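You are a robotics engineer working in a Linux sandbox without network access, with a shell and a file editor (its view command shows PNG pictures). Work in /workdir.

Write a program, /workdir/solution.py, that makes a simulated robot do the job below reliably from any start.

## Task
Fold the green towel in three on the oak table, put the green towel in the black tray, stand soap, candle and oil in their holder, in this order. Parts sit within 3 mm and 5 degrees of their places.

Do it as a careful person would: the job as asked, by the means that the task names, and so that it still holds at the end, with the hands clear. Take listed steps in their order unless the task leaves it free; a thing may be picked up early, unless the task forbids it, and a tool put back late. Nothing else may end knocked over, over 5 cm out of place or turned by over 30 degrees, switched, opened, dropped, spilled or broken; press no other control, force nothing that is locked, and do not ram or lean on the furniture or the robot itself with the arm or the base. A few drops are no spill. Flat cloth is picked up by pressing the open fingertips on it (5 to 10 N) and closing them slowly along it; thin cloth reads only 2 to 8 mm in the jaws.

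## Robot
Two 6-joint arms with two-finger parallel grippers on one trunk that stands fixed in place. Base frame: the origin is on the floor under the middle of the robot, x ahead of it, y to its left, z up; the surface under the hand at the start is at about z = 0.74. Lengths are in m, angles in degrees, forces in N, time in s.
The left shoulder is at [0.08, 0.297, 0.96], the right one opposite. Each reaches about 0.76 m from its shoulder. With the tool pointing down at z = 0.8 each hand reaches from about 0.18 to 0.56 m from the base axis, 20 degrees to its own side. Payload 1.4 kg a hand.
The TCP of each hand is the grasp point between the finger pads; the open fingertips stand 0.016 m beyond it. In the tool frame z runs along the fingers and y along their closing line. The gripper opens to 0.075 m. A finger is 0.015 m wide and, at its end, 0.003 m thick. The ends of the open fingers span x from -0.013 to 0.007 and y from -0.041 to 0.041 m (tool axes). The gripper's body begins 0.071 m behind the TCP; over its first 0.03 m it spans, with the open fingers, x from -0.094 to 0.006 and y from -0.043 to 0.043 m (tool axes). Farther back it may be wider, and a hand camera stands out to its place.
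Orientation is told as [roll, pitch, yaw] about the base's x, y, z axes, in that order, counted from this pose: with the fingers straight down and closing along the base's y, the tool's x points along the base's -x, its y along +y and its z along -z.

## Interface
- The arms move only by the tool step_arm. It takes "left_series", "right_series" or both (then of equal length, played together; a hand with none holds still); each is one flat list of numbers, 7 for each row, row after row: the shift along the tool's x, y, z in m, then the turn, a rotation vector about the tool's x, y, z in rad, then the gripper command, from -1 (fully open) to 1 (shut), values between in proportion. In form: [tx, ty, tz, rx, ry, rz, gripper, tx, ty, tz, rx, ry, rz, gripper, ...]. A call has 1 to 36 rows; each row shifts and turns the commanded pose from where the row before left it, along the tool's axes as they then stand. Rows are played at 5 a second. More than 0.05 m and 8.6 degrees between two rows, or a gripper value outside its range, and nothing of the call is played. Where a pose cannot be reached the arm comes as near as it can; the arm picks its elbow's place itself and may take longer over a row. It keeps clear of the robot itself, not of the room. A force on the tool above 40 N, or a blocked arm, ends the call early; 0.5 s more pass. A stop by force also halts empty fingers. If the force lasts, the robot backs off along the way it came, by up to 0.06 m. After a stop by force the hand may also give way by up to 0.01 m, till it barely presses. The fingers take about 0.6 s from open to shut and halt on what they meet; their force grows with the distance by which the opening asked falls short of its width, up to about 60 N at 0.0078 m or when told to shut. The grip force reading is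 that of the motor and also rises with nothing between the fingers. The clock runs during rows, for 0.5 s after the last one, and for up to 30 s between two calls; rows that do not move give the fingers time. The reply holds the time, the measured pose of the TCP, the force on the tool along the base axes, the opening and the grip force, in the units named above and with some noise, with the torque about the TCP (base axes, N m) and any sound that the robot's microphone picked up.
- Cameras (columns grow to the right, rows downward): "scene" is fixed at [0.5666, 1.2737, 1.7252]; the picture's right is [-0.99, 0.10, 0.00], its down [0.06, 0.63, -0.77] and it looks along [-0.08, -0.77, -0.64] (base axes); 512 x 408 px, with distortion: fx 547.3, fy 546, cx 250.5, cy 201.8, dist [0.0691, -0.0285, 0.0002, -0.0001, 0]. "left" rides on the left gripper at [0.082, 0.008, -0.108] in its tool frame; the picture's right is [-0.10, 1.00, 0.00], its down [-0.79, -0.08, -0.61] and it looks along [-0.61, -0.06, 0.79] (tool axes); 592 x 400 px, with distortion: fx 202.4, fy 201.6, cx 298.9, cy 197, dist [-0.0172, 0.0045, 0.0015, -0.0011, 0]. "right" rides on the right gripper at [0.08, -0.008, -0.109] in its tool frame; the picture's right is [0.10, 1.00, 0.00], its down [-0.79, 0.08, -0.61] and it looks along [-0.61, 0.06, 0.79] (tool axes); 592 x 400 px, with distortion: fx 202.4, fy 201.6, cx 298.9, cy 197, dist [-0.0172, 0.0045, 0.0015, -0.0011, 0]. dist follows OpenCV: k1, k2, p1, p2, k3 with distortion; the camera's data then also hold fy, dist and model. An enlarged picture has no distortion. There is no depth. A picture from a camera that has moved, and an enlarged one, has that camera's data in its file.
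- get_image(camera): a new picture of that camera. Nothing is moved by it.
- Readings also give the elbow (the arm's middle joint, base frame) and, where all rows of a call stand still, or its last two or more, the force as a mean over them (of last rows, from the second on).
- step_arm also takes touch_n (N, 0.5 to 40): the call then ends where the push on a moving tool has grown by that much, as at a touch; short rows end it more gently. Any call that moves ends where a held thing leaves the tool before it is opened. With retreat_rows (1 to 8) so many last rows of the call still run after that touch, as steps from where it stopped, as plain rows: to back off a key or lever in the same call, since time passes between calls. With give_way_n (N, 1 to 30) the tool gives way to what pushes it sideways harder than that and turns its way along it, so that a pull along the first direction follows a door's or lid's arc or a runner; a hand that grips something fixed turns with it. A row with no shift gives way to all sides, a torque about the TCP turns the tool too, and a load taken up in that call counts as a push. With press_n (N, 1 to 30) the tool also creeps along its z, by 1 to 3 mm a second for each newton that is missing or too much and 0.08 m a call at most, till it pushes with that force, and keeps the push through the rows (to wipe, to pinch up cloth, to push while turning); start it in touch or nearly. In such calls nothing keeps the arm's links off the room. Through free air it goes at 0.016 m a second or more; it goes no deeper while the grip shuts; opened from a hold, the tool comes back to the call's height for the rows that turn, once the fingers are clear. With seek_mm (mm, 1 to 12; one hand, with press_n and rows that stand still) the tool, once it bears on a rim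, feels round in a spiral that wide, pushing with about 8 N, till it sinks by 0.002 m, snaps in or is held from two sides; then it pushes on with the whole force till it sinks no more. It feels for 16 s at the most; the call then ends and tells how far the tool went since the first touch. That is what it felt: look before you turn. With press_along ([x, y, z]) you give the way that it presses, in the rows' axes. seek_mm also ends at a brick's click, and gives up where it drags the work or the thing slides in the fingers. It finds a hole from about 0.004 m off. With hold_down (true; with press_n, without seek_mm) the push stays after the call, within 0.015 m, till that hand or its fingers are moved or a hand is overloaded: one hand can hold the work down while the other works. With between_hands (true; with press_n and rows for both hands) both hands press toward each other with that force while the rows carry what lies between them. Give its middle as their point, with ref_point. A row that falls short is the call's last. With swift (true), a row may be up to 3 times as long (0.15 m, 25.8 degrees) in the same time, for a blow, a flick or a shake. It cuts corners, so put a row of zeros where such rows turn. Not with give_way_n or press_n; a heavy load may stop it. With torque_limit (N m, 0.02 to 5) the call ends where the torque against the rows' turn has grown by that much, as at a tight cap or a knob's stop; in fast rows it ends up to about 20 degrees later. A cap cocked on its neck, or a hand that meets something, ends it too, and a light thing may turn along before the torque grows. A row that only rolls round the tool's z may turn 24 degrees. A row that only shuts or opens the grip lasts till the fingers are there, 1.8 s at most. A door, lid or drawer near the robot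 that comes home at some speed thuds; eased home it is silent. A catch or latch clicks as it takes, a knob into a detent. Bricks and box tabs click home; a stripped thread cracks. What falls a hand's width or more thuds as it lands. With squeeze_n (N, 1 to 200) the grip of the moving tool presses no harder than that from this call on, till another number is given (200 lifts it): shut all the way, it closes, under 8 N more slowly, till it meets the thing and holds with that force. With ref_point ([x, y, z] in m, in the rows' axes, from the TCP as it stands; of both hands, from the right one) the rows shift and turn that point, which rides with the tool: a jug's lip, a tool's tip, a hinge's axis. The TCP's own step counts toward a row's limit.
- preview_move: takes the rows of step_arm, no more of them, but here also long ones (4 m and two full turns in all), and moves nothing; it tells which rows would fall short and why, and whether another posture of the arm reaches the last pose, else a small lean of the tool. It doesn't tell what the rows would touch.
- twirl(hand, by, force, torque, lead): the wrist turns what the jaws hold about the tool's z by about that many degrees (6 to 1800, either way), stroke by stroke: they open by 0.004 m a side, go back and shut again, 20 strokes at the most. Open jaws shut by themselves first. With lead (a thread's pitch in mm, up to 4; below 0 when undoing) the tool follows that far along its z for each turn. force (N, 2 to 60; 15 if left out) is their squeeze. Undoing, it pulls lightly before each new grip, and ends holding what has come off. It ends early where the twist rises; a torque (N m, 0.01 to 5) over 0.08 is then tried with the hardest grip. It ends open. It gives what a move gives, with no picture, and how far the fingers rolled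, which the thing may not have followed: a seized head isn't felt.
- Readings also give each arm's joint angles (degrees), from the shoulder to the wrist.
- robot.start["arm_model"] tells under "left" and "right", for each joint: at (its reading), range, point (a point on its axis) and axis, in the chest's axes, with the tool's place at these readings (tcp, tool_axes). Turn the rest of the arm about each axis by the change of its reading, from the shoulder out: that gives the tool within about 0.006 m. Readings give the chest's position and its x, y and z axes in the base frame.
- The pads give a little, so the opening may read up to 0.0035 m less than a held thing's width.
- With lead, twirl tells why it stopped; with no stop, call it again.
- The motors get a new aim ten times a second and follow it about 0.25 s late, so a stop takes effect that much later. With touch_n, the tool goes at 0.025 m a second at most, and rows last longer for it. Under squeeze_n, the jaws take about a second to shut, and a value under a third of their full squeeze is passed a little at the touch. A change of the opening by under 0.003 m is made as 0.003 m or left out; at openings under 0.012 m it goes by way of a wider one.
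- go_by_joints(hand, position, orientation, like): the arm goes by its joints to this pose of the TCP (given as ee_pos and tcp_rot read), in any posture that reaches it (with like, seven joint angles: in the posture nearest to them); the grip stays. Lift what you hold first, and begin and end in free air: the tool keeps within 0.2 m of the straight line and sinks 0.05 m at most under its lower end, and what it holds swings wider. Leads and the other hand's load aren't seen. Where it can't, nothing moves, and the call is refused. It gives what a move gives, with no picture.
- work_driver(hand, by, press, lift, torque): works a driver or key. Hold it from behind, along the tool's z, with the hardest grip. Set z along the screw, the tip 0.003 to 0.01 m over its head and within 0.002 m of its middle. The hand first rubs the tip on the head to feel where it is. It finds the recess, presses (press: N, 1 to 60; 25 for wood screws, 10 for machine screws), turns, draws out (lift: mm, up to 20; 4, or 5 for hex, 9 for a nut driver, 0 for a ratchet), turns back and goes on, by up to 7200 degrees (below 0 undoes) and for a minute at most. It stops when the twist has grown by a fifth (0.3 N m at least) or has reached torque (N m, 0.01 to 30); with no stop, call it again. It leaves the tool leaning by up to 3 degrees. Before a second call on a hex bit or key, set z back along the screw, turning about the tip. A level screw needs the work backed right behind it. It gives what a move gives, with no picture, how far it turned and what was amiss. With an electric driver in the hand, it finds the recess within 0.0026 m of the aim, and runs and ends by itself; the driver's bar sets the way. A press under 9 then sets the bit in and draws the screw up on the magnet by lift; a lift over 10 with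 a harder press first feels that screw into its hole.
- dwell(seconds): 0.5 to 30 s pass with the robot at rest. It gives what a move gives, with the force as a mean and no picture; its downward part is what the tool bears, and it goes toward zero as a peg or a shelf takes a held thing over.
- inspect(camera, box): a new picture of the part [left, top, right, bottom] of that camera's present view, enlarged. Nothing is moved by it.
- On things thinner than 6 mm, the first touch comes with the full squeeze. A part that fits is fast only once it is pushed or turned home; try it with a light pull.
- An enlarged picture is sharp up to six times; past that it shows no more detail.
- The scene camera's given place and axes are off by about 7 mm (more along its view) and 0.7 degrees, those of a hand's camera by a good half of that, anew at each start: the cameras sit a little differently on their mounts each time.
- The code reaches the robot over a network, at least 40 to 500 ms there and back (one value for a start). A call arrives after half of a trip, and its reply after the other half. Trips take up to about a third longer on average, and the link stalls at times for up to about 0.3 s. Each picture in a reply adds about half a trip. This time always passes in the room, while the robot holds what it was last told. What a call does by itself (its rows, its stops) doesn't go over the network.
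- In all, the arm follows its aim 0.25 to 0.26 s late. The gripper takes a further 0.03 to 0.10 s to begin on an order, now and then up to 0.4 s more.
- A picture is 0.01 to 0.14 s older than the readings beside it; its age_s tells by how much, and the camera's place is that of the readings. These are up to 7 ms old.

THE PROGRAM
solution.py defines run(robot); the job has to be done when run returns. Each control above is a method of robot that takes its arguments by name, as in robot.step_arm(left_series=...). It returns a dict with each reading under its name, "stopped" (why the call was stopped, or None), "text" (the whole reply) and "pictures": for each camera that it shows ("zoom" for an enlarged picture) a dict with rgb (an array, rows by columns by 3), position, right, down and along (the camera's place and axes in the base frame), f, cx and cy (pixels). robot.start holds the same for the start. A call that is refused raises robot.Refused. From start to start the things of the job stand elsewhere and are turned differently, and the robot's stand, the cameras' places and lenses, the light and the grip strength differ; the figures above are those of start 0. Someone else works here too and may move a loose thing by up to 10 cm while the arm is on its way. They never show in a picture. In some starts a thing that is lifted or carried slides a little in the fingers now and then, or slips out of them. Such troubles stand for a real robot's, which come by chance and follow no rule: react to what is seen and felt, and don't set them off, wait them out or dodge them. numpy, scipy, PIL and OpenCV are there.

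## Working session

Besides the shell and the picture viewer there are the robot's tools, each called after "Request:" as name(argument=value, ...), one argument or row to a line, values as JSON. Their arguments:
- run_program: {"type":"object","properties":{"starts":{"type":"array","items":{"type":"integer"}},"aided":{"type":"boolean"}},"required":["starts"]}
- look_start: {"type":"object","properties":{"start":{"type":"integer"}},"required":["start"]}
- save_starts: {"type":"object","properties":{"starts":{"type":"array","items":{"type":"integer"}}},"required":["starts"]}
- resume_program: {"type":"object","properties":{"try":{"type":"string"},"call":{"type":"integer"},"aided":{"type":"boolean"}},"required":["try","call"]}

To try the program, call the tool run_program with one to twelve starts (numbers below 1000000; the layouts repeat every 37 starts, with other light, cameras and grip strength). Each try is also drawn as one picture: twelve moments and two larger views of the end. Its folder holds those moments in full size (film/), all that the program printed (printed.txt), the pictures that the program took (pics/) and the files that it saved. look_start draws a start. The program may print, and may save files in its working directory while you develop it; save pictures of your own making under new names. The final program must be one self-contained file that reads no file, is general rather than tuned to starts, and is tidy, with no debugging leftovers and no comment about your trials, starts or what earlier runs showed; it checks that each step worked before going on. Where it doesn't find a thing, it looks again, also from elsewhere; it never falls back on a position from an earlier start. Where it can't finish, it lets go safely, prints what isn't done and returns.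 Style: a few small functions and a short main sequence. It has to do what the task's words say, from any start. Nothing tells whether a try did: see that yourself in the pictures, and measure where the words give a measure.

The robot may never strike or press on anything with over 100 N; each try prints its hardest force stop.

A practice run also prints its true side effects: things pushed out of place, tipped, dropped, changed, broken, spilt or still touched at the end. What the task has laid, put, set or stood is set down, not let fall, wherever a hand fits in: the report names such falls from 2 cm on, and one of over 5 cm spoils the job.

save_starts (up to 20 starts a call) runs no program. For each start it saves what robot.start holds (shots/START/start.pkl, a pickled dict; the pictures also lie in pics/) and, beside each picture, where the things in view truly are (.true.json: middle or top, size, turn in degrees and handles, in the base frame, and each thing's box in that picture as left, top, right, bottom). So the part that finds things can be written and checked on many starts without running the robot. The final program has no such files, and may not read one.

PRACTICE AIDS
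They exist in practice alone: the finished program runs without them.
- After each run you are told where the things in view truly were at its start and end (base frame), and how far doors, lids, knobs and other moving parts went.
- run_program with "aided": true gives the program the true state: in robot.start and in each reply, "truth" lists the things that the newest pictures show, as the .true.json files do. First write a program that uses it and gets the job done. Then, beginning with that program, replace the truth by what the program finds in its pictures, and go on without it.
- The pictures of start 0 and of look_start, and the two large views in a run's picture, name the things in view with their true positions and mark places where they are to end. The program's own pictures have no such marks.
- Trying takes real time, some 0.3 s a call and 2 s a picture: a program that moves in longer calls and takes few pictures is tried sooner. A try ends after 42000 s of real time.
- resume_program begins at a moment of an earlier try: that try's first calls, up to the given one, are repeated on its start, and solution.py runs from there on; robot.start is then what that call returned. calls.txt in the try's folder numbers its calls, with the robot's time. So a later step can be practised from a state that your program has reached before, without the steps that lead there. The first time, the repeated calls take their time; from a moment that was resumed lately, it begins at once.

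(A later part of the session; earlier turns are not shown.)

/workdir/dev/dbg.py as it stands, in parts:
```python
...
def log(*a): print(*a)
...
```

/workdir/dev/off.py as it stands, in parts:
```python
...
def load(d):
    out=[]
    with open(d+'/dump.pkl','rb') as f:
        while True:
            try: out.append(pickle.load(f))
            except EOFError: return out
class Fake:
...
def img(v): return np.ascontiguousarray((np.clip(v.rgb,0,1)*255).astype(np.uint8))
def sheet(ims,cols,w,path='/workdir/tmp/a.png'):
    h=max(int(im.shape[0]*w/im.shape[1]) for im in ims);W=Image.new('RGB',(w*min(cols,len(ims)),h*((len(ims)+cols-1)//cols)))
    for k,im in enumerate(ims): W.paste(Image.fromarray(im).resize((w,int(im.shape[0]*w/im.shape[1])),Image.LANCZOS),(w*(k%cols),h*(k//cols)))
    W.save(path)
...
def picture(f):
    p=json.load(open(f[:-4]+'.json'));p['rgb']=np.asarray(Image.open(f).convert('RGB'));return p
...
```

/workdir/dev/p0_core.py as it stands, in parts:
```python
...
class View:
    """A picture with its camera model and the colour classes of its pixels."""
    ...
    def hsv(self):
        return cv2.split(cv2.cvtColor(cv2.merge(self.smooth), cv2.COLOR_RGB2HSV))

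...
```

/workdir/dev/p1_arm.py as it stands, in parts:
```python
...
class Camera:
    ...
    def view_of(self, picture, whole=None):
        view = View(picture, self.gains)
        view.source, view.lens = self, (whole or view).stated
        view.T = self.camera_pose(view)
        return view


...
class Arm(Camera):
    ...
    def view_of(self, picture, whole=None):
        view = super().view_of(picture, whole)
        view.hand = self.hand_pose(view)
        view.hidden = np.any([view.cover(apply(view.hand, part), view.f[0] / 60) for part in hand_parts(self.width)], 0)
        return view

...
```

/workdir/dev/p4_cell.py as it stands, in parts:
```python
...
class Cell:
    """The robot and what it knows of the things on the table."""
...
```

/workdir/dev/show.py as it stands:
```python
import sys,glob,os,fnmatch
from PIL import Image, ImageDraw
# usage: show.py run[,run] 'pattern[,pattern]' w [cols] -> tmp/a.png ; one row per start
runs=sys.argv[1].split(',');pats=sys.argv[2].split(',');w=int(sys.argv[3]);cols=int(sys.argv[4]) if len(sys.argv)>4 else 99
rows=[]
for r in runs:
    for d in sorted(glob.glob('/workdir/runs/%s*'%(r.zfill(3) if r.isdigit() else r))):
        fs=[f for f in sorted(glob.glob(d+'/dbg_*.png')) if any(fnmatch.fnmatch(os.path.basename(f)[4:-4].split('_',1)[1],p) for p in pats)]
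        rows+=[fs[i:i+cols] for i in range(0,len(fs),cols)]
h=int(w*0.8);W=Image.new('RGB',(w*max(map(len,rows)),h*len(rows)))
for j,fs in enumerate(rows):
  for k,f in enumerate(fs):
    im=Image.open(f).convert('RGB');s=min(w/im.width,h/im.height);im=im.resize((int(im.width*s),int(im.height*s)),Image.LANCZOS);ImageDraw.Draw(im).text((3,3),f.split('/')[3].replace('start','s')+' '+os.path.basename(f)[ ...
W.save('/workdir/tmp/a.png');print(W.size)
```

```bash
cd /workdir && cat > dev/lg.sh <<'E'
#!/bin/bash
# lg.sh run [start] [from]: compact log
cd /workdir; for d in runs/$(printf %03d $1)_start${2:-*}; do echo "=== $d"; sed -n "/${3:-STATE cal}/,\$p" $d/log.txt | grep -E -v '^  #|^    |^Traceback' | cut -c1-150 | tr '\n' ';' | sed 's/span \([0-9.]*\) pull/\1:/g; s/TOWEL None/T/g; s/, / /g; s/0\././g; s/  */ /g'; echo; sed -n "/${3:-STATE cal}/,\$p" $d/log.txt | grep -E 'press_n|stopped' | grep '^  #' | cut -c1-190; done
E
chmod +x dev/lg.sh; dev/lg.sh 15; python dev/show.py 15 'side,jaws,shut' 230 8
```

```text
=== runs/015_start12
STATE cal call 55;corridor -.2638653342815311 .2242218553208667;lowest [.421 .118 .958] [ .034 -.077 .081];T [[.5 -.025 .91] [.426 .02 .972] [.401 .052 1.454] [.442 .036 1.254]] .1 1.467;toward -66.79796125770864 grip [.421 .118 .974] [.423 .114 .972];T [[.501 -.024 .91] [.425 .018 .972] [.401 .053 1.455] [.442 .036 1.254]] .1 1.467;SPAN .497709067563258 .0;lowest [.42 .119 .954] [ .036 -.077 .083];T [[.5 -.024 .91] [.425 .019 .972] [.401 .052 1.455] [.442 .036 1.254]] .1 1.467;toward -66.63581273241378 grip [.42 .119 .97 ] [.422 .115 .969];T [[.5 -.024 .91] [.425 .019 .972] [.401 .052 1.455] [.442 .036 1.254]] .1 1.467;SPAN .5012797197036191 .0;lowest [.42 .12 .954] [ .035 -.077 .083];T [[.5 -.024 .91] [.425 .019 .972] [.401 .052 1.455] [.442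 .036 1.254]] .1 1.467;toward -66.48981146843647 grip [.42 .12 .97] [.423 .116 .968];T [[.501 -.023 .91] [.426 .02 .972] [.401 .053 1.455] [.442 .037 1.254]] .1 1.467;SPAN .50340322540523 .0;lowest [.421 .118 .954] [ .036 -.076 .083];T [[.501 -.024 .91] [.425 .019 .972] [.401 .053 1.455] [.442 .037 1.254]] .1 1.467;toward -66.71701703101176 grip [.421 .118 .97 ] [.423 .113 .969];T [[.501 -.023 .91] [.426 .019 .971] [.402 .053 1.455] [.442 .037 1.254]] .1 1.467;SPAN .5007232612922478 .0;lowest [.422 .117 .954] [ .034 -.074 .083];T [[.501 -.024 .91] [.426 .019 .971] [.402 .053 1.455] [.442 .037 1.253]] .1 1.466;toward -66.80429962875405 grip [.422 .117 .97 ] [.425 .112 .968];T [[.501 -.023 .91] [.426 .019 .971] [.402 .053 1.454] [.442 .037 1.253]] .1 1.466;SPAN .5020097300322109 .0;.456: 1.1;.467: 1.9;.476: 1.0;.487: .9;.497: 1.1;.506: .7;.515: .9;.526: .3;.535: .6;.545: 1.1;TOWEL stretch [[.344 -.183 .743] [.396 -.21 .757] [.357 -.333 1.034] [.376 -.325 .923]] .15 1.108; File "solution.py" line 1123 in run; File "solution.py" line 1216 in experiment; File "solution.py" line 1190 in flaps;ValueError: min() iterable argument is empty;
  #62 t=112/161 R16 [ 0.588 -0.151  0.765] w2.4 F[ 5 -1  9] {'press_n': 7}  
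=== runs/015_start16
STATE cal call 55;corridor -.29060793817461306 .22017970063604217;lowest [.47 .051 .958] [-.05 -.057 .097];T [[.487 -.007 .902] [.32 -.018 1.015] [.413 .004 1.48] [.446 -.019 1.219]] .12 1.48;toward -76.31134681389665 grip [.47 .051 .974] [.472 .044 .972];T [[.481 -.015 .901] [.313 .041 1.013] [.414 .004 1.48] [.447 -.026 1.22]] .11 1.48;SPAN .4982936481958127 .0047;.455: 1.8;.464: 1.8;.472: 2.9;.480: 2.8;.488: 2.2;.494: 4.8;.500: 4.4;.505: 5.7;TOWEL stretch [[.313 .2 1.037] [.269 .04 .986] [.333 -.335 1.111] [.305 -.252 .932]] .2 1.141; File "solution.py" line 1123 in run; File "solution.py" line 1216 in experiment; File "solution.py" line 1190 in flaps;ValueError: min() iterable argument is empty;
  #62 t=120/162 R16 [ 0.518 -0.076  0.756] w4.7 F[2 1 9] {'press_n': 7}  
=== runs/015_start19
STATE cal call 57;corridor -.19375233965311114 .2643474407738646;lowest [ .444 -.061 .946] [.014 .032 .069];T [[.452 -.003 1.491] [.497 .024 1.207] [.445 -.058 .915] [.43 .057 1.041]] .11 1.491;toward -28.237357040645385 grip [ .444 -.061 .962] [ .45 -.064 .961];T [[.452 -.003 1.491] [.492 .029 1.207] [.463 -.079 .917] [.422 .057 1.042]] .11 1.491;SPAN .5089970263773334 .0316;.455: 3.9;.463: 4.1;.468: 5.5;.474: 7.4;.478: 6.8;.483: 8.8;TOWEL stretch [[.366 -.311 1.097] [.348 -.132 1.004] [.322 .177 1.074] [.328 -.015 .912]] .14 1.217;tip [ .592 -.134 .744] .279 .31;tip [ .41 -.016 .744] .235 .35;tip [ .682 -.068 .744] .237 .36;tip [ .558 -.108 .744] .253 .39;T [[.53 .018 .766] [.548 -.074 .743] [.6 .189 .764] [.42 -.016 .756]] .3 .889;STATE flaps call 93;.220: 1.5;.230: 2.7;.241: 1.4;.251: 1.0;.261: 1.5;.270: 1.8;.281: 1.1;.290: .8;.301: 1.3;.310: .9;TOWEL hang2 [[.445 .054 1.002] [.541 .216 1.14] [.499 .193 1.272] [.435 .074 1.103]] .11 1.423;TOWEL flat [[.032 .617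 .687] [-.073 .528 .813] [.035 .542 .976] [.005 .592 .787]] .1 1.116;STATE flat call 116;
  #64 t=106/109 R16 [0.434 0.087 0.764] w4.3 F[-2 -3  8] {'press_n': 7}  
  #96 t=160/308 R16 [ 0.436 -0.01   0.761] w5.0 F[ 0 -1  3] {'press_n': 7} stopped in row 13 (right hand): the held thing left the tool; the commanded pose is now the measured one 
=== runs/015_start24
STATE cal call 57;corridor -.21772564973922975 .3601460507827972;lowest [.414 .009 .942] [-.016 -.06 .078];T [[.446 .004 1.491] [.476 -.052 1.208] [.443 .008 .911] [.468 -.046 1.034]] .09 1.491;toward -84.44017343877377 grip [.414 .009 .958] [.414 .003 .957];T [[.446 .003 1.491] [.475 -.051 1.208] [.43 .001 .912] [.489 -.03 1.036]] .08 1.491;SPAN .5083943164821508 .0043;.459: 3.3;.466: 4.4;.474: 3.8;.481: 4.3;.488: 4.7;.493: 5.2;.499: 6.5;.503: 7.2;TOWEL stretch [[.358 -.327 1.096] [.317 -.217 .902] [.323 .199 1.091] [.329 -.001 .978]] .15 1.148;tip [ .55 -.262 .744] .413 .3;tip [ .618 -.264 .744] .415 .31;tip [.484 .062 .744] .138 .33;T [[.539 -.25 .772] [.432 -.169 .751] [.57 .225 .791] [.488 .067 .75]] .38 .827;STATE flaps call 95;.194: 1.2;.203: .6;.213: .4;.219: 1.0;.230: 1.2;.239: 1.1;.248: 1.0;.254: .7;.264: .8;.272: .8;TOWEL hang2 [[.485 .03 .86] [.47 .16 .936] [.493 .151 1.261] [.584 .144 1.171]] .1 1.345;TOWEL flat [[.45 .008 .744] [.458 .174 .744] [.63 .113 .743] [.544 .243 .743]] .2 .817;STATE flat call 118;
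  #64 t=110/184 R16 [0.348 0.084 0.759] w6.0 F[-2 -3  9] {'press_n': 7}  
  #98 t=159/367 R16 [0.481 0.043 0.905] w45.1 F[2 2 0] {'press_n': 7}  
=== runs/015_start26
STATE cal call 57;corridor -.21858874598476177 .2340748884440259;lowest [.393 .027 .894] [ .003 -.052 .081];T [[.432 -.012 1.484] [.394 .045 1.202] [.41 .046 .89] [.502 -.072 1.011]] .1 1.484;toward -84.34595260785811 grip [.393 .027 .91 ] [.394 .021 .91 ];T [[.432 -.012 1.484] [.39 .043 1.202] [.402 .049 .892] [.506 -.059 1.011]] .1 1.484;SPAN .5603148856933017 .0031;.513: 2.4;.520: 2.3;.528: 2.9;.536: 3.6;.542: 4.6;.549: 4.9;.555: 5.1;.560: 7.3;TOWEL stretch [[.356 -.381 1.106] [.323 -.231 .94] [.313 .183 1.136] [.318 -.02 .954]] .16 1.166;tip [.44 .008 .744] .199 .33;tip [ .61 -.352 .744] .498 .37;T [[.525 -.338 .748] [.443 -.212 .743] [.568 .174 .83] [.45 .004 .755]] .41 .841;STATE flaps call 95;.198: 2.3;.209: 2.1;.217: 1.5;.222: 2.0;.226: 3.1;.229: 5.4;TOWEL hang2 [[.546 -.01 .88] [.512 .008 .967] [.457 .134 1.294] [.506 -.118 1.28]] .11 1.362;TOWEL flat [[.566 -.021 .743] [.502 .021 .743] [.353 .158 .757] [.261 -.115 .743]] .58 .772;STATE flat call 114;
  #64 t=102/147 R16 [0.385 0.067 0.762] w3.0 F[-2  0  9] {'press_n': 7}  
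  #98 t=161/344 R16 [0.467 0.017 0.762] w3.7 F[-3 -2  8] {'press_n': 7}  
=== runs/015_start3
STATE cal call 55;corridor -.3142146489726837 .15006205020956837;lowest [ .416 -.058 .93 ] [ .034 -.001 .082];T [[.48 .014 1.299] [.504 .046 1.106] [.412 -.069 .91] [.512 .047 1.102]] .11 1.304;toward -3.219936614871045 grip [ .416 -.058 .946] [ .421 -.061 .945];T [[.48 .015 1.299] [.493 .046 1.104] [.425 -.067 .911] [.499 .049 1.1]] .1 1.304;SPAN .32513677913925215 .0044; File "solution.py" line 1123 in run; File "solution.py" line 1215 in experiment; File "solution.py" line 1166 in swap; File "solution.py" line 972 in carry; File "solution.py" line 453 in move;<run_path>.Failed: a move was stopped: stopped in row 29 (left hand): the arm was blocked; the commanded pose is now the measured one;
  #62 t=110/191 R16 [0.414 0.051 0.769] w9.2 F[-3 -2  8] {'press_n': 7}  
  #83 t=148/404 L29 [0.424 0.013 1.313] w4.4 F[-2  2 -9] R29 [ 0.473 -0.055  1.084] w6.9 F[-3 -2  3]  stopped in row 29 (left hand): the arm was blocked; the commanded pose is now the measur
(1840, 1472)
```

View /workdir/tmp/a.png

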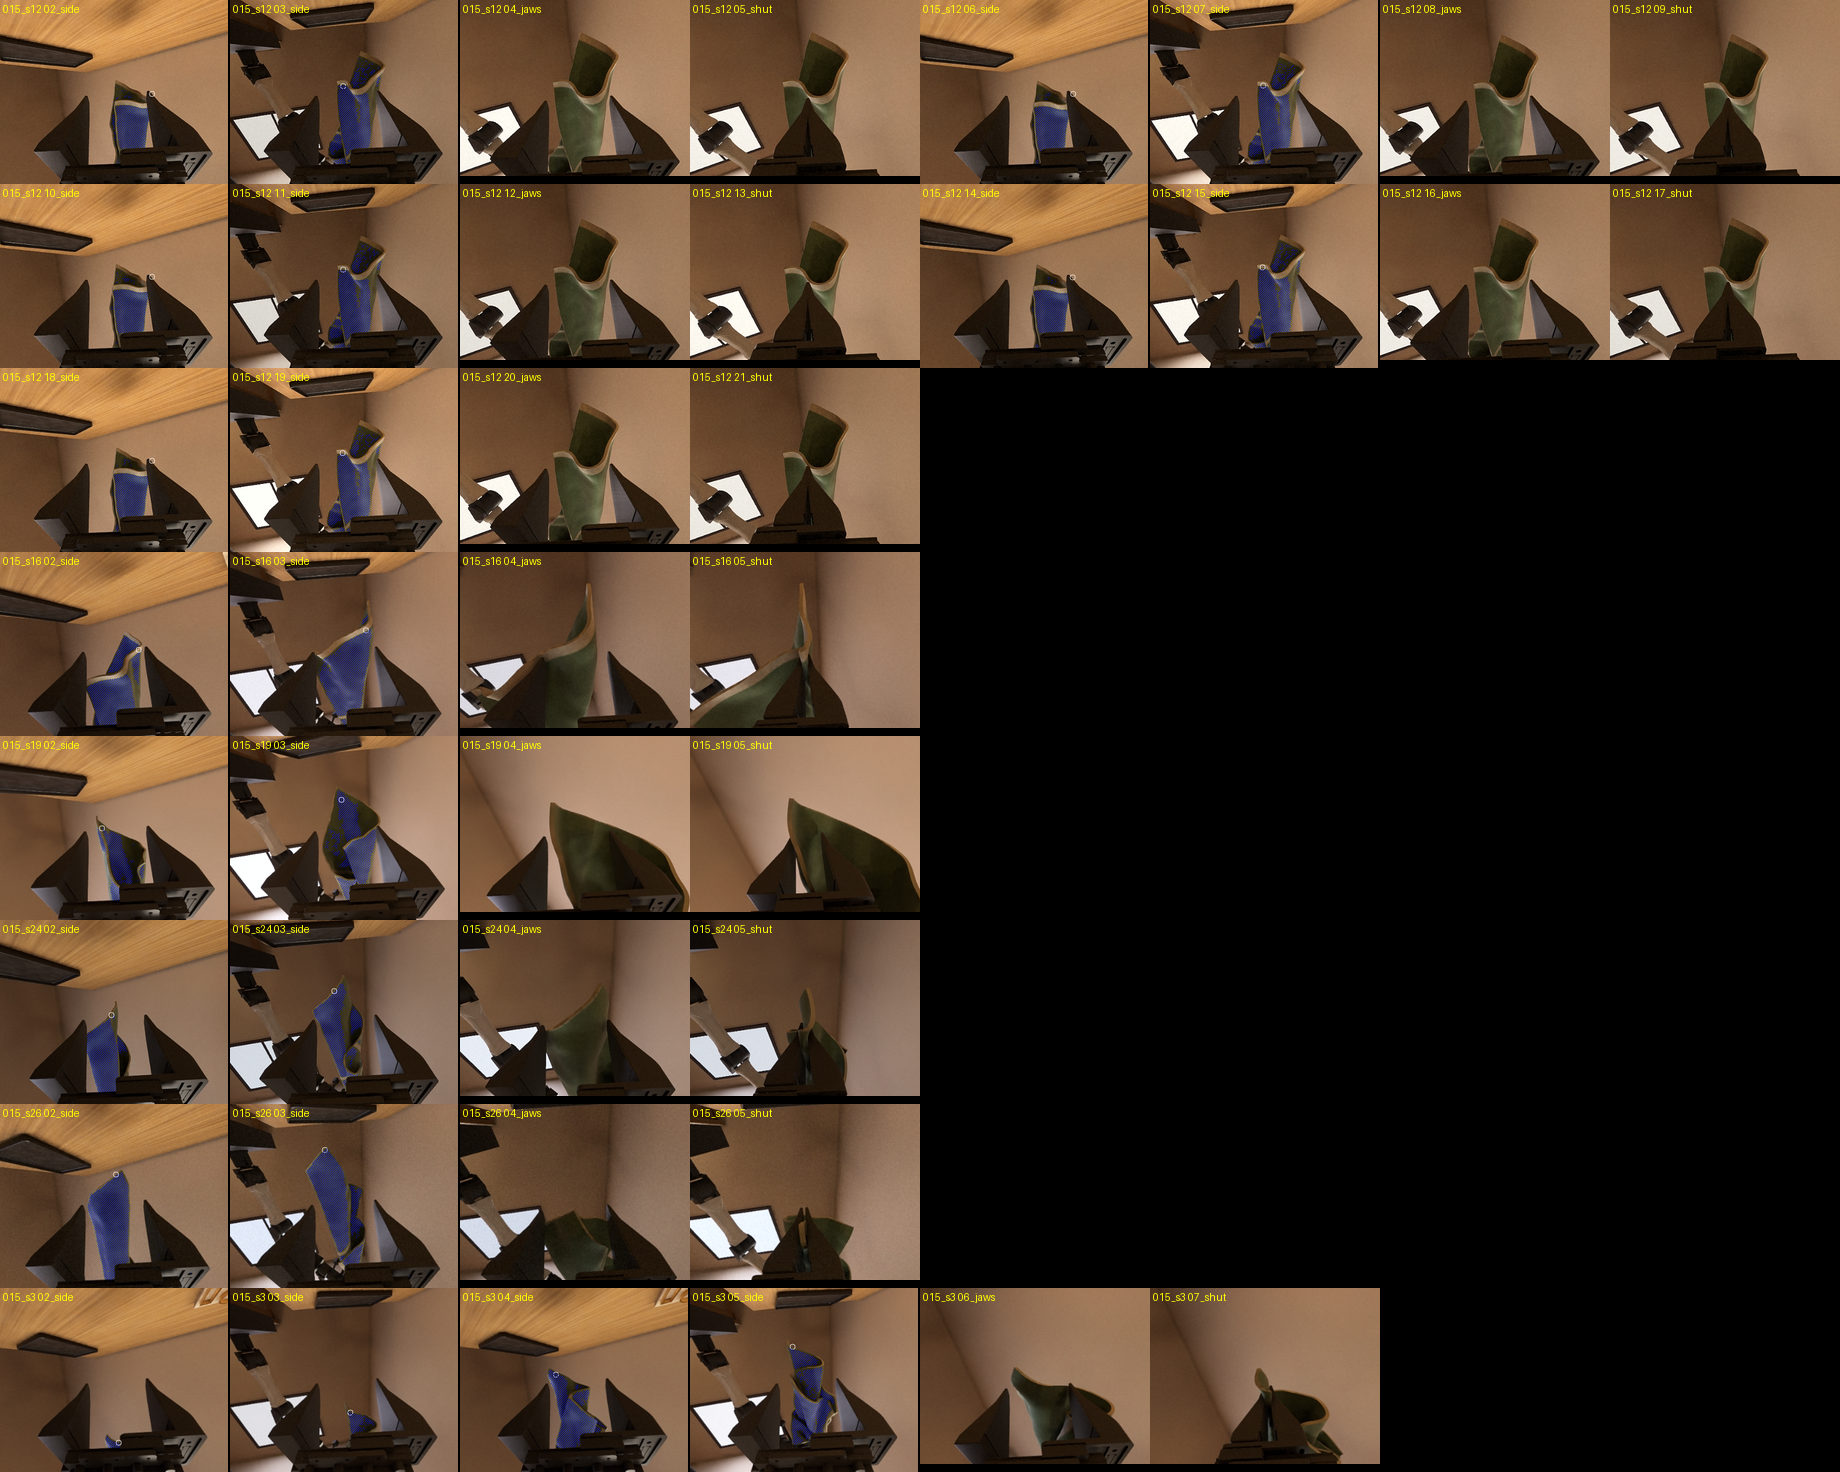

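```bash
cd /workdir && cat >> dev/off.py <<'E'
def run_cell(d,tag='cal'):
    s=pickle.load(open(f'{d}/state_{tag}.pkl','rb')); c=Cell(Fake(s['start']))
    for cam,e in zip((c.left,c.right,c.scene),s['errors']): cam.errors=e
    for k,T in s['things'].items(): c.things[k].T=T
    return c
E
ls runs/015_start19/pics | tail -22 | tr '\n' ' '; sed -n 60,76p runs/015_start19/calls.txt | cut -c1-100
cat > dev/t13.py <<'E'
exec(open('/workdir/dev/off.py').read())
ims=[]
for st in (12,16,19,24,26,3):
    d=f'runs/015_start{st}'; c=run_cell(d); n=0
    for f in sorted(glob.glob(d+'/pics/*_left.png')):
        v=c.left.view_of(picture(f))
        if v.hand[2,2]>-0.75 and 0.9<v.hand[2,3]<1.0 and int(os.path.basename(f)[:3])>20 if (os:=__import__('os')) else 0:
            r,g,b=v.smooth
            if ((g>r*0.9)&(g>b*1.2)).sum()<300: continue
            n+=1
            if n==2:
                q=np.clip(((g+0.004)/(r+0.004)-0.5)/0.7,0,1); q=cv2.applyColorMap((q*255).astype(np.uint8),cv2.COLORMAP_JET)[...,::-1]
                ims+=[np.vstack([(img(v)[20:260,130:470]/255)**0.6*255,q[20:260,130:470]]).astype(np.uint8)]; print(f,c.left.gains)
sheet(ims,3,500)
E
python dev/t13.py
```

```text
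093_left.json 093_left.png 094_scene.json 094_scene.png 103_scene.json 103_scene.png 104_zoom.json 104_zoom.png 110_right.json 110_right.png 111_scene.json 111_scene.png 116_right.json 116_right.png 129_scene.json 129_scene.png 130_zoom.json 130_zoom.png 136_scene.json 136_scene.png 137_zoom.json 137_zoom.png 60 96.5 s step_arm
61 96.6 s get_image
62 99.5 s step_arm
63 100.9 s step_arm
64 105.5 s step_arm
65 111.2 s step_arm
66 116.0 s step_arm
67 116.1 s get_image
68 118.6 s step_arm
69 118.7 s get_image
70 118.8 s get_image
71 119.2 s get_image
72 121.7 s step_arm
73 123.6 s step_arm
74 124.6 s step_arm
75 124.7 s get_image
76 128.1 s step_arm
runs/015_start12/pics/029_left.png [1.    1.011 0.983]
runs/015_start16/pics/081_left.png [1.    0.977 1.007]
runs/015_start19/pics/084_left.png [1.    1.077 1.126]
runs/015_start24/pics/083_left.png [1.    1.03  1.058]
runs/015_start26/pics/080_left.png [1.    1.004 1.038]
runs/015_start3/pics/027_left.png [1.    0.998 1.017]
```

View /workdir/tmp/a.png

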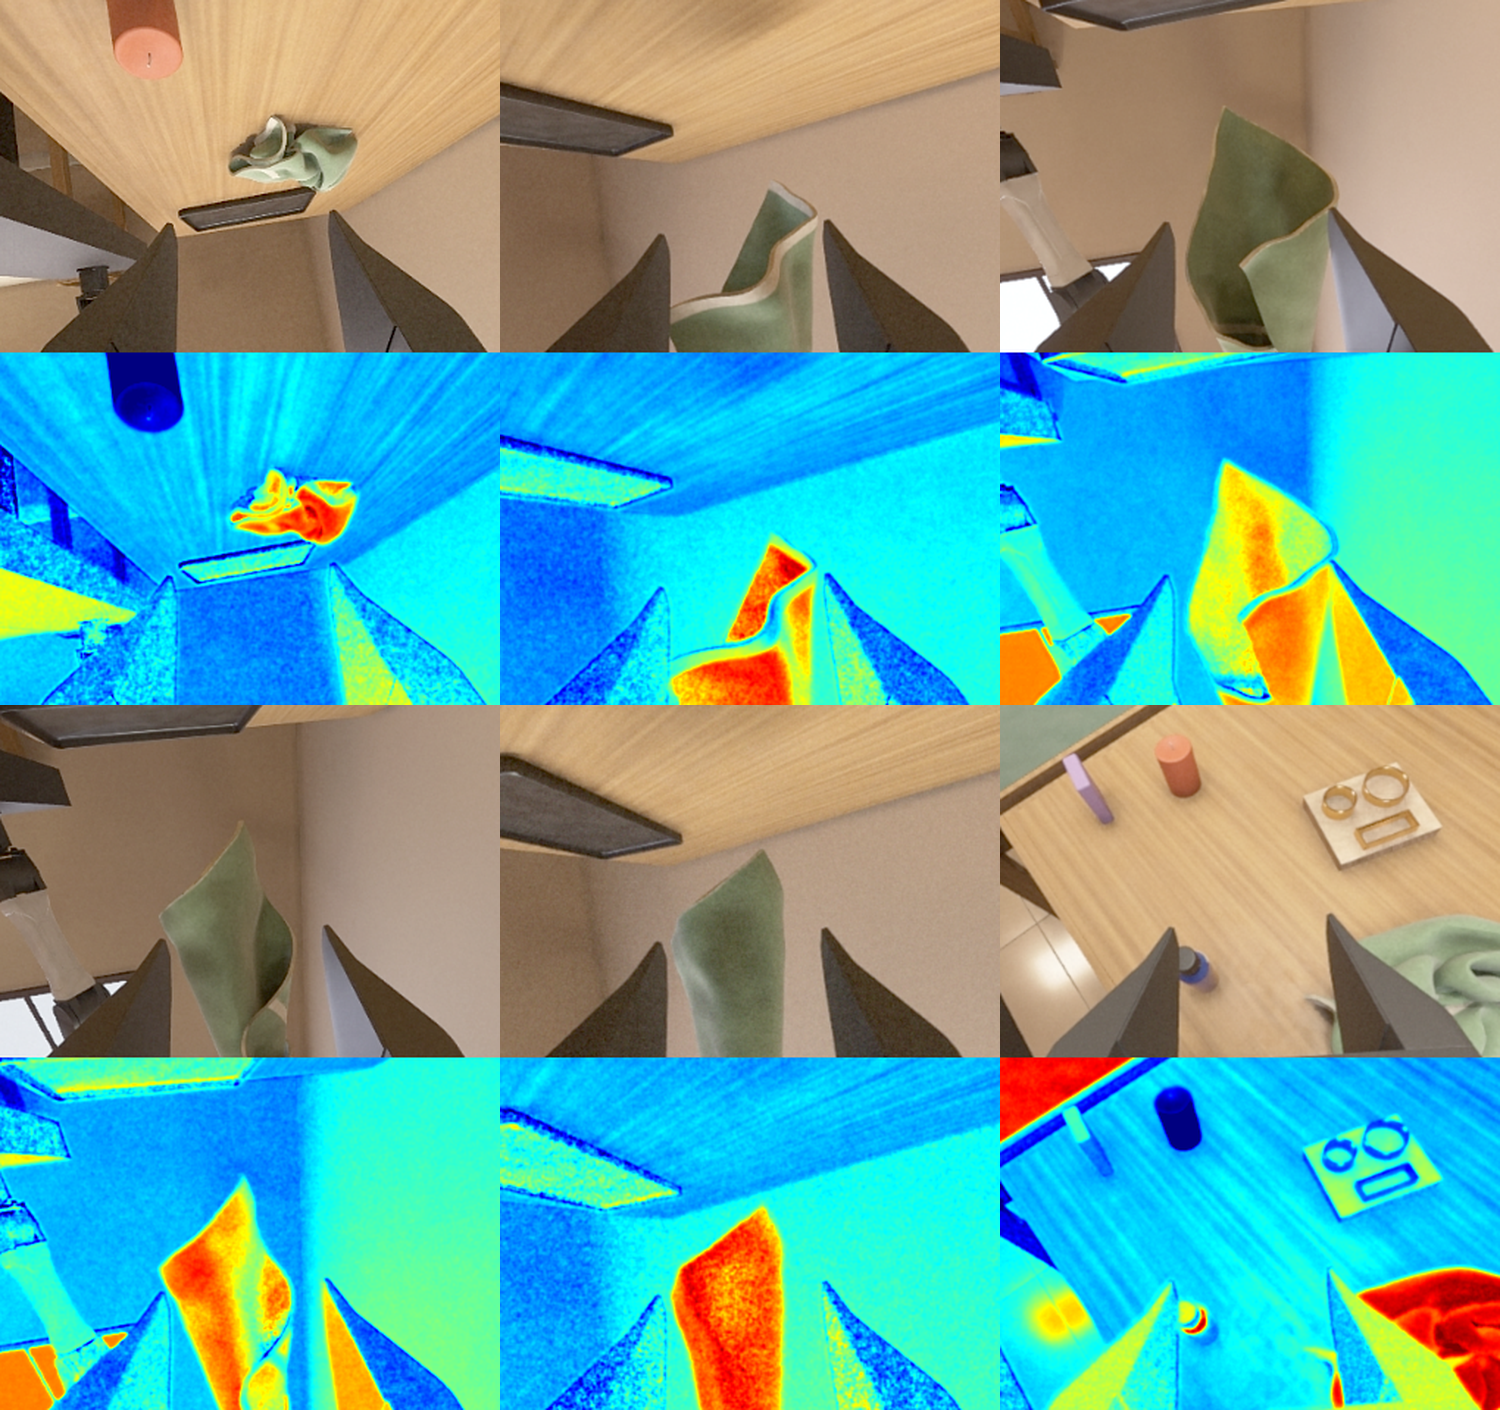

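```bash
cd /workdir && cat > dev/t13.py <<'E'
exec(open('/workdir/dev/off.py').read());import os
ims=[]
def G(v):
    r,g,b=[np.log(c+0.02) for c in v.smooth]; return g-0.62*r-0.38*b
for st in (12,16,19,24):
    d=f'runs/015_start{st}'; c=run_cell(d); n=0
    fs=[f for f in sorted(glob.glob(d+'/pics/*.png'))]
    k=[i for i,f in enumerate(fs) if 'right' in f][-1]
    i0=[i for i,f in enumerate(fs) if 'zoom' in f and int(os.path.basename(f)[:3])<80][-1]
    for f in [fs[i0],fs[i0+1],fs[i0+3],fs[i0+4]]:
        cam={'left':c.left,'right':c.right}.get(f.split('_')[-1][:-4],c.scene)
        v=View(picture(f),cam.gains); q=G(v); h=v.hsv[0]
        im=((img(v)/255)**0.7*255).astype(np.uint8); 
        m=(q>0.06)&(h>38)&(h<170)
        cv2.drawContours(im,cv2.findContours(m.astype(np.uint8),cv2.RETR_LIST,cv2.CHAIN_APPROX_NONE)[0],-1,(0,0,255),1)
        ims.append(im[:330,40:480])
sheet(ims,4,440)
E
python dev/t13.py
```

```text
(no output)
```

View /workdir/tmp/a.png

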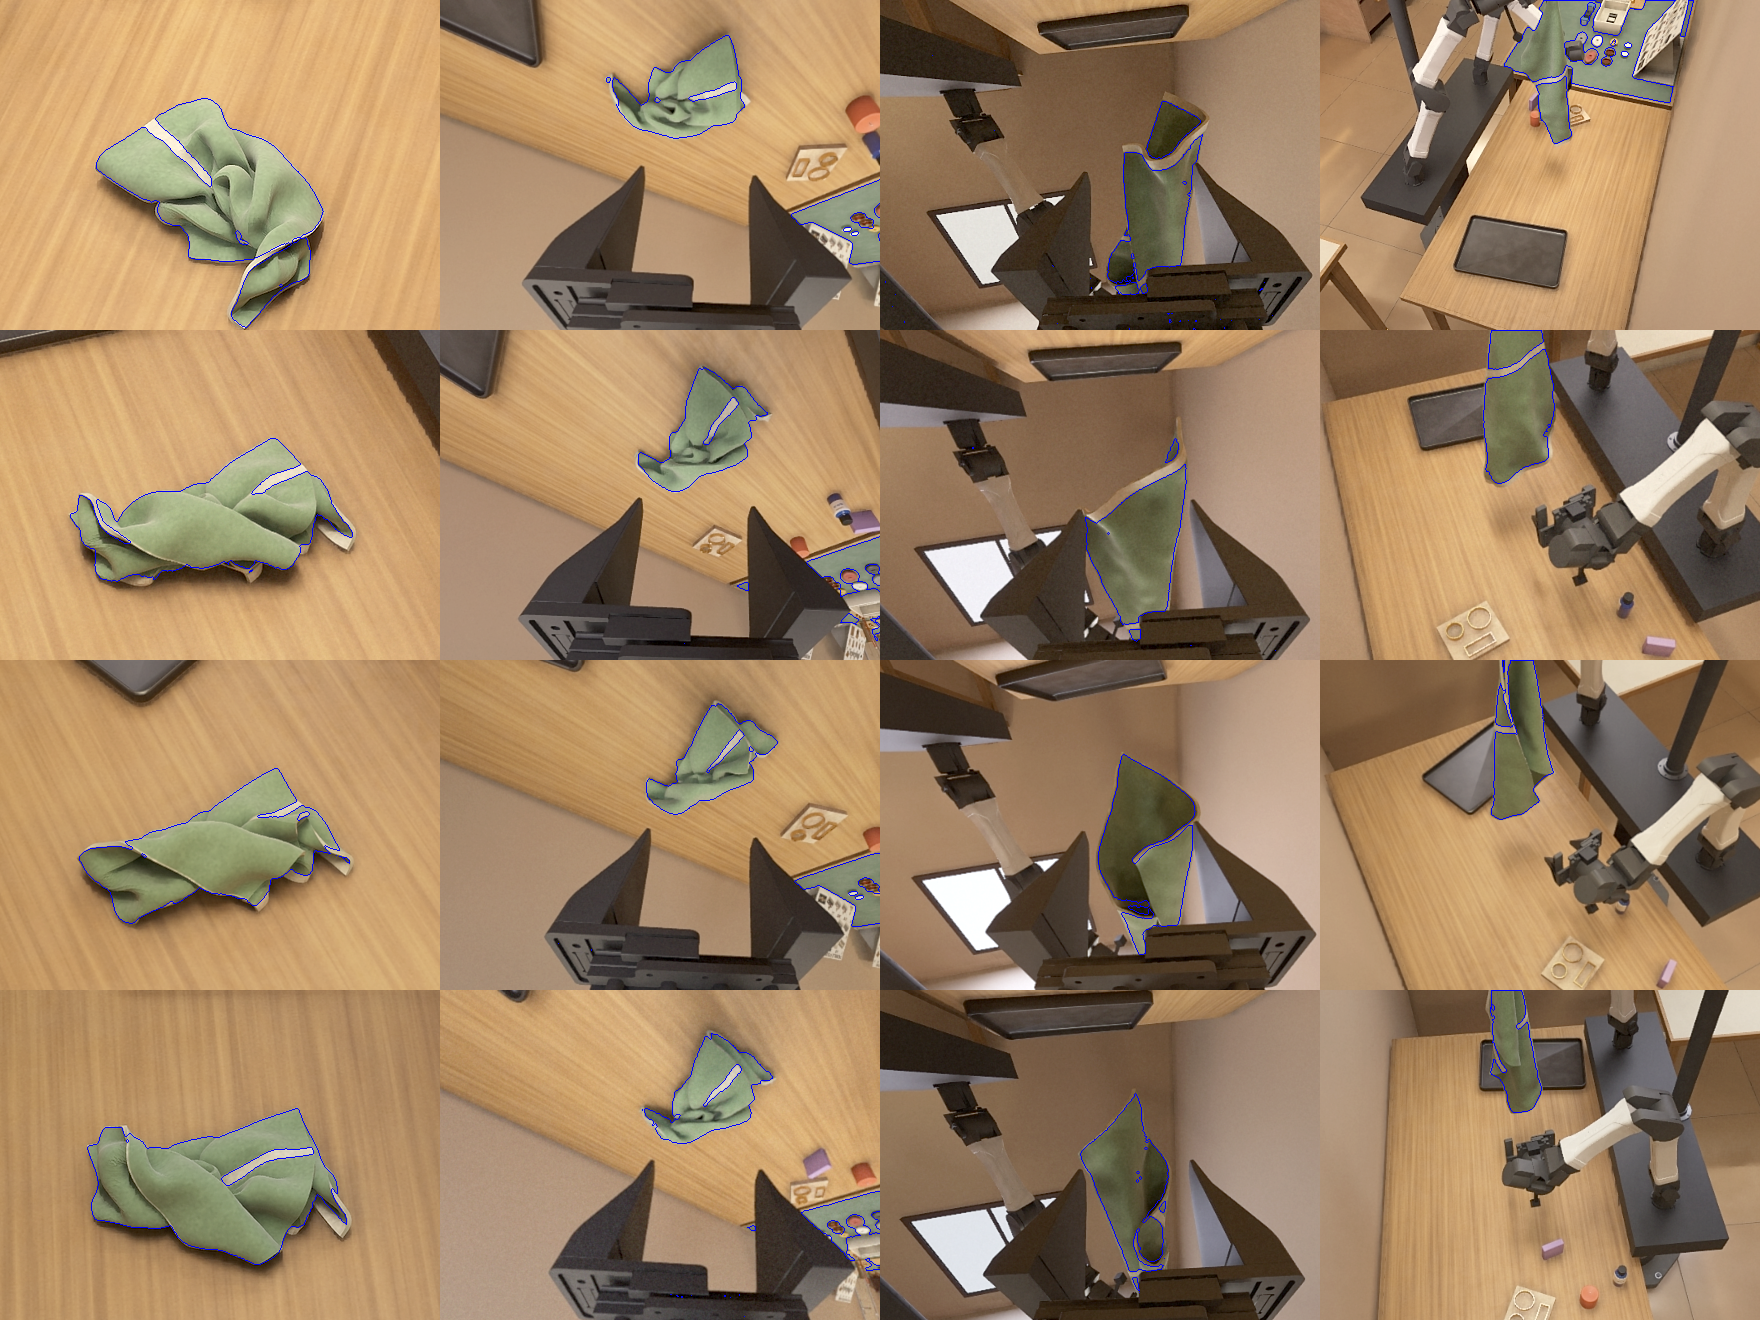

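```bash
cd /workdir && cat > dev/t13.py <<'E'
exec(open('/workdir/dev/off.py').read());import os
ims=[]
def G(v):
    r,g,b=[np.log(c+0.02) for c in v.smooth]; return g-0.62*r-0.38*b
for st in (12,16,19,26):
    d=f'runs/015_start{st}'; c=run_cell(d); n=0
    fs=[f for f in sorted(glob.glob(d+'/pics/*.png'))]
    i0=[i for i,f in enumerate(fs) if 'zoom' in f and int(os.path.basename(f)[:3])<80][-1]
    for f in [fs[i0+2],fs[i0+3]]:
        v=View(picture(f),c.left.gains); q=G(v)
        q=cv2.applyColorMap((np.clip((q+0.1)/0.2,0,1)*255).astype(np.uint8),cv2.COLORMAP_JET)[...,::-1]
        ims.append(np.ascontiguousarray(q[30:240,170:430]))
sheet(ims,4,400)
E
python dev/t13.py
```

```text
(no output)
```

View /workdir/tmp/a.png

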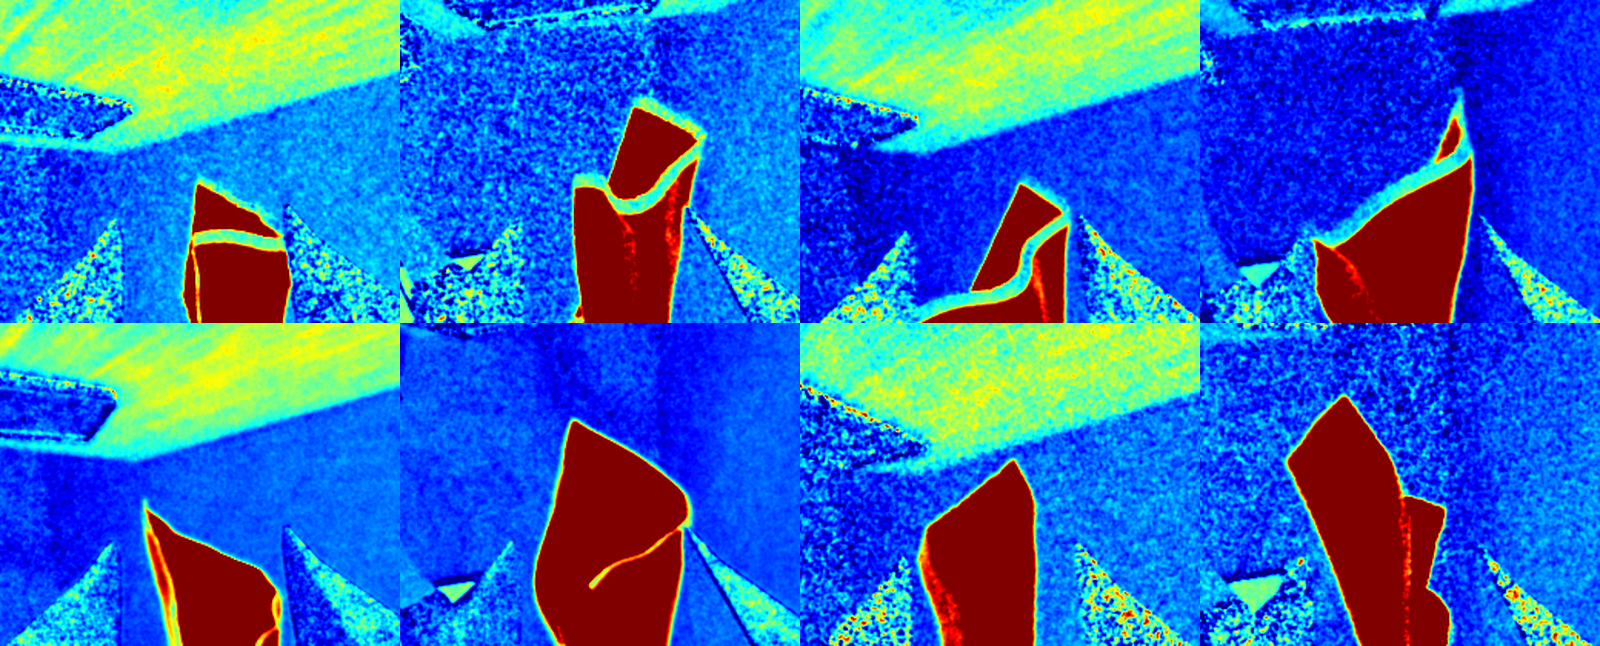

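```bash
cd /workdir && python dev/show.py 015_start26,015_start24 'stretch,flaps,B,hang2,flat' 380
```

```text
(1900, 608)
```

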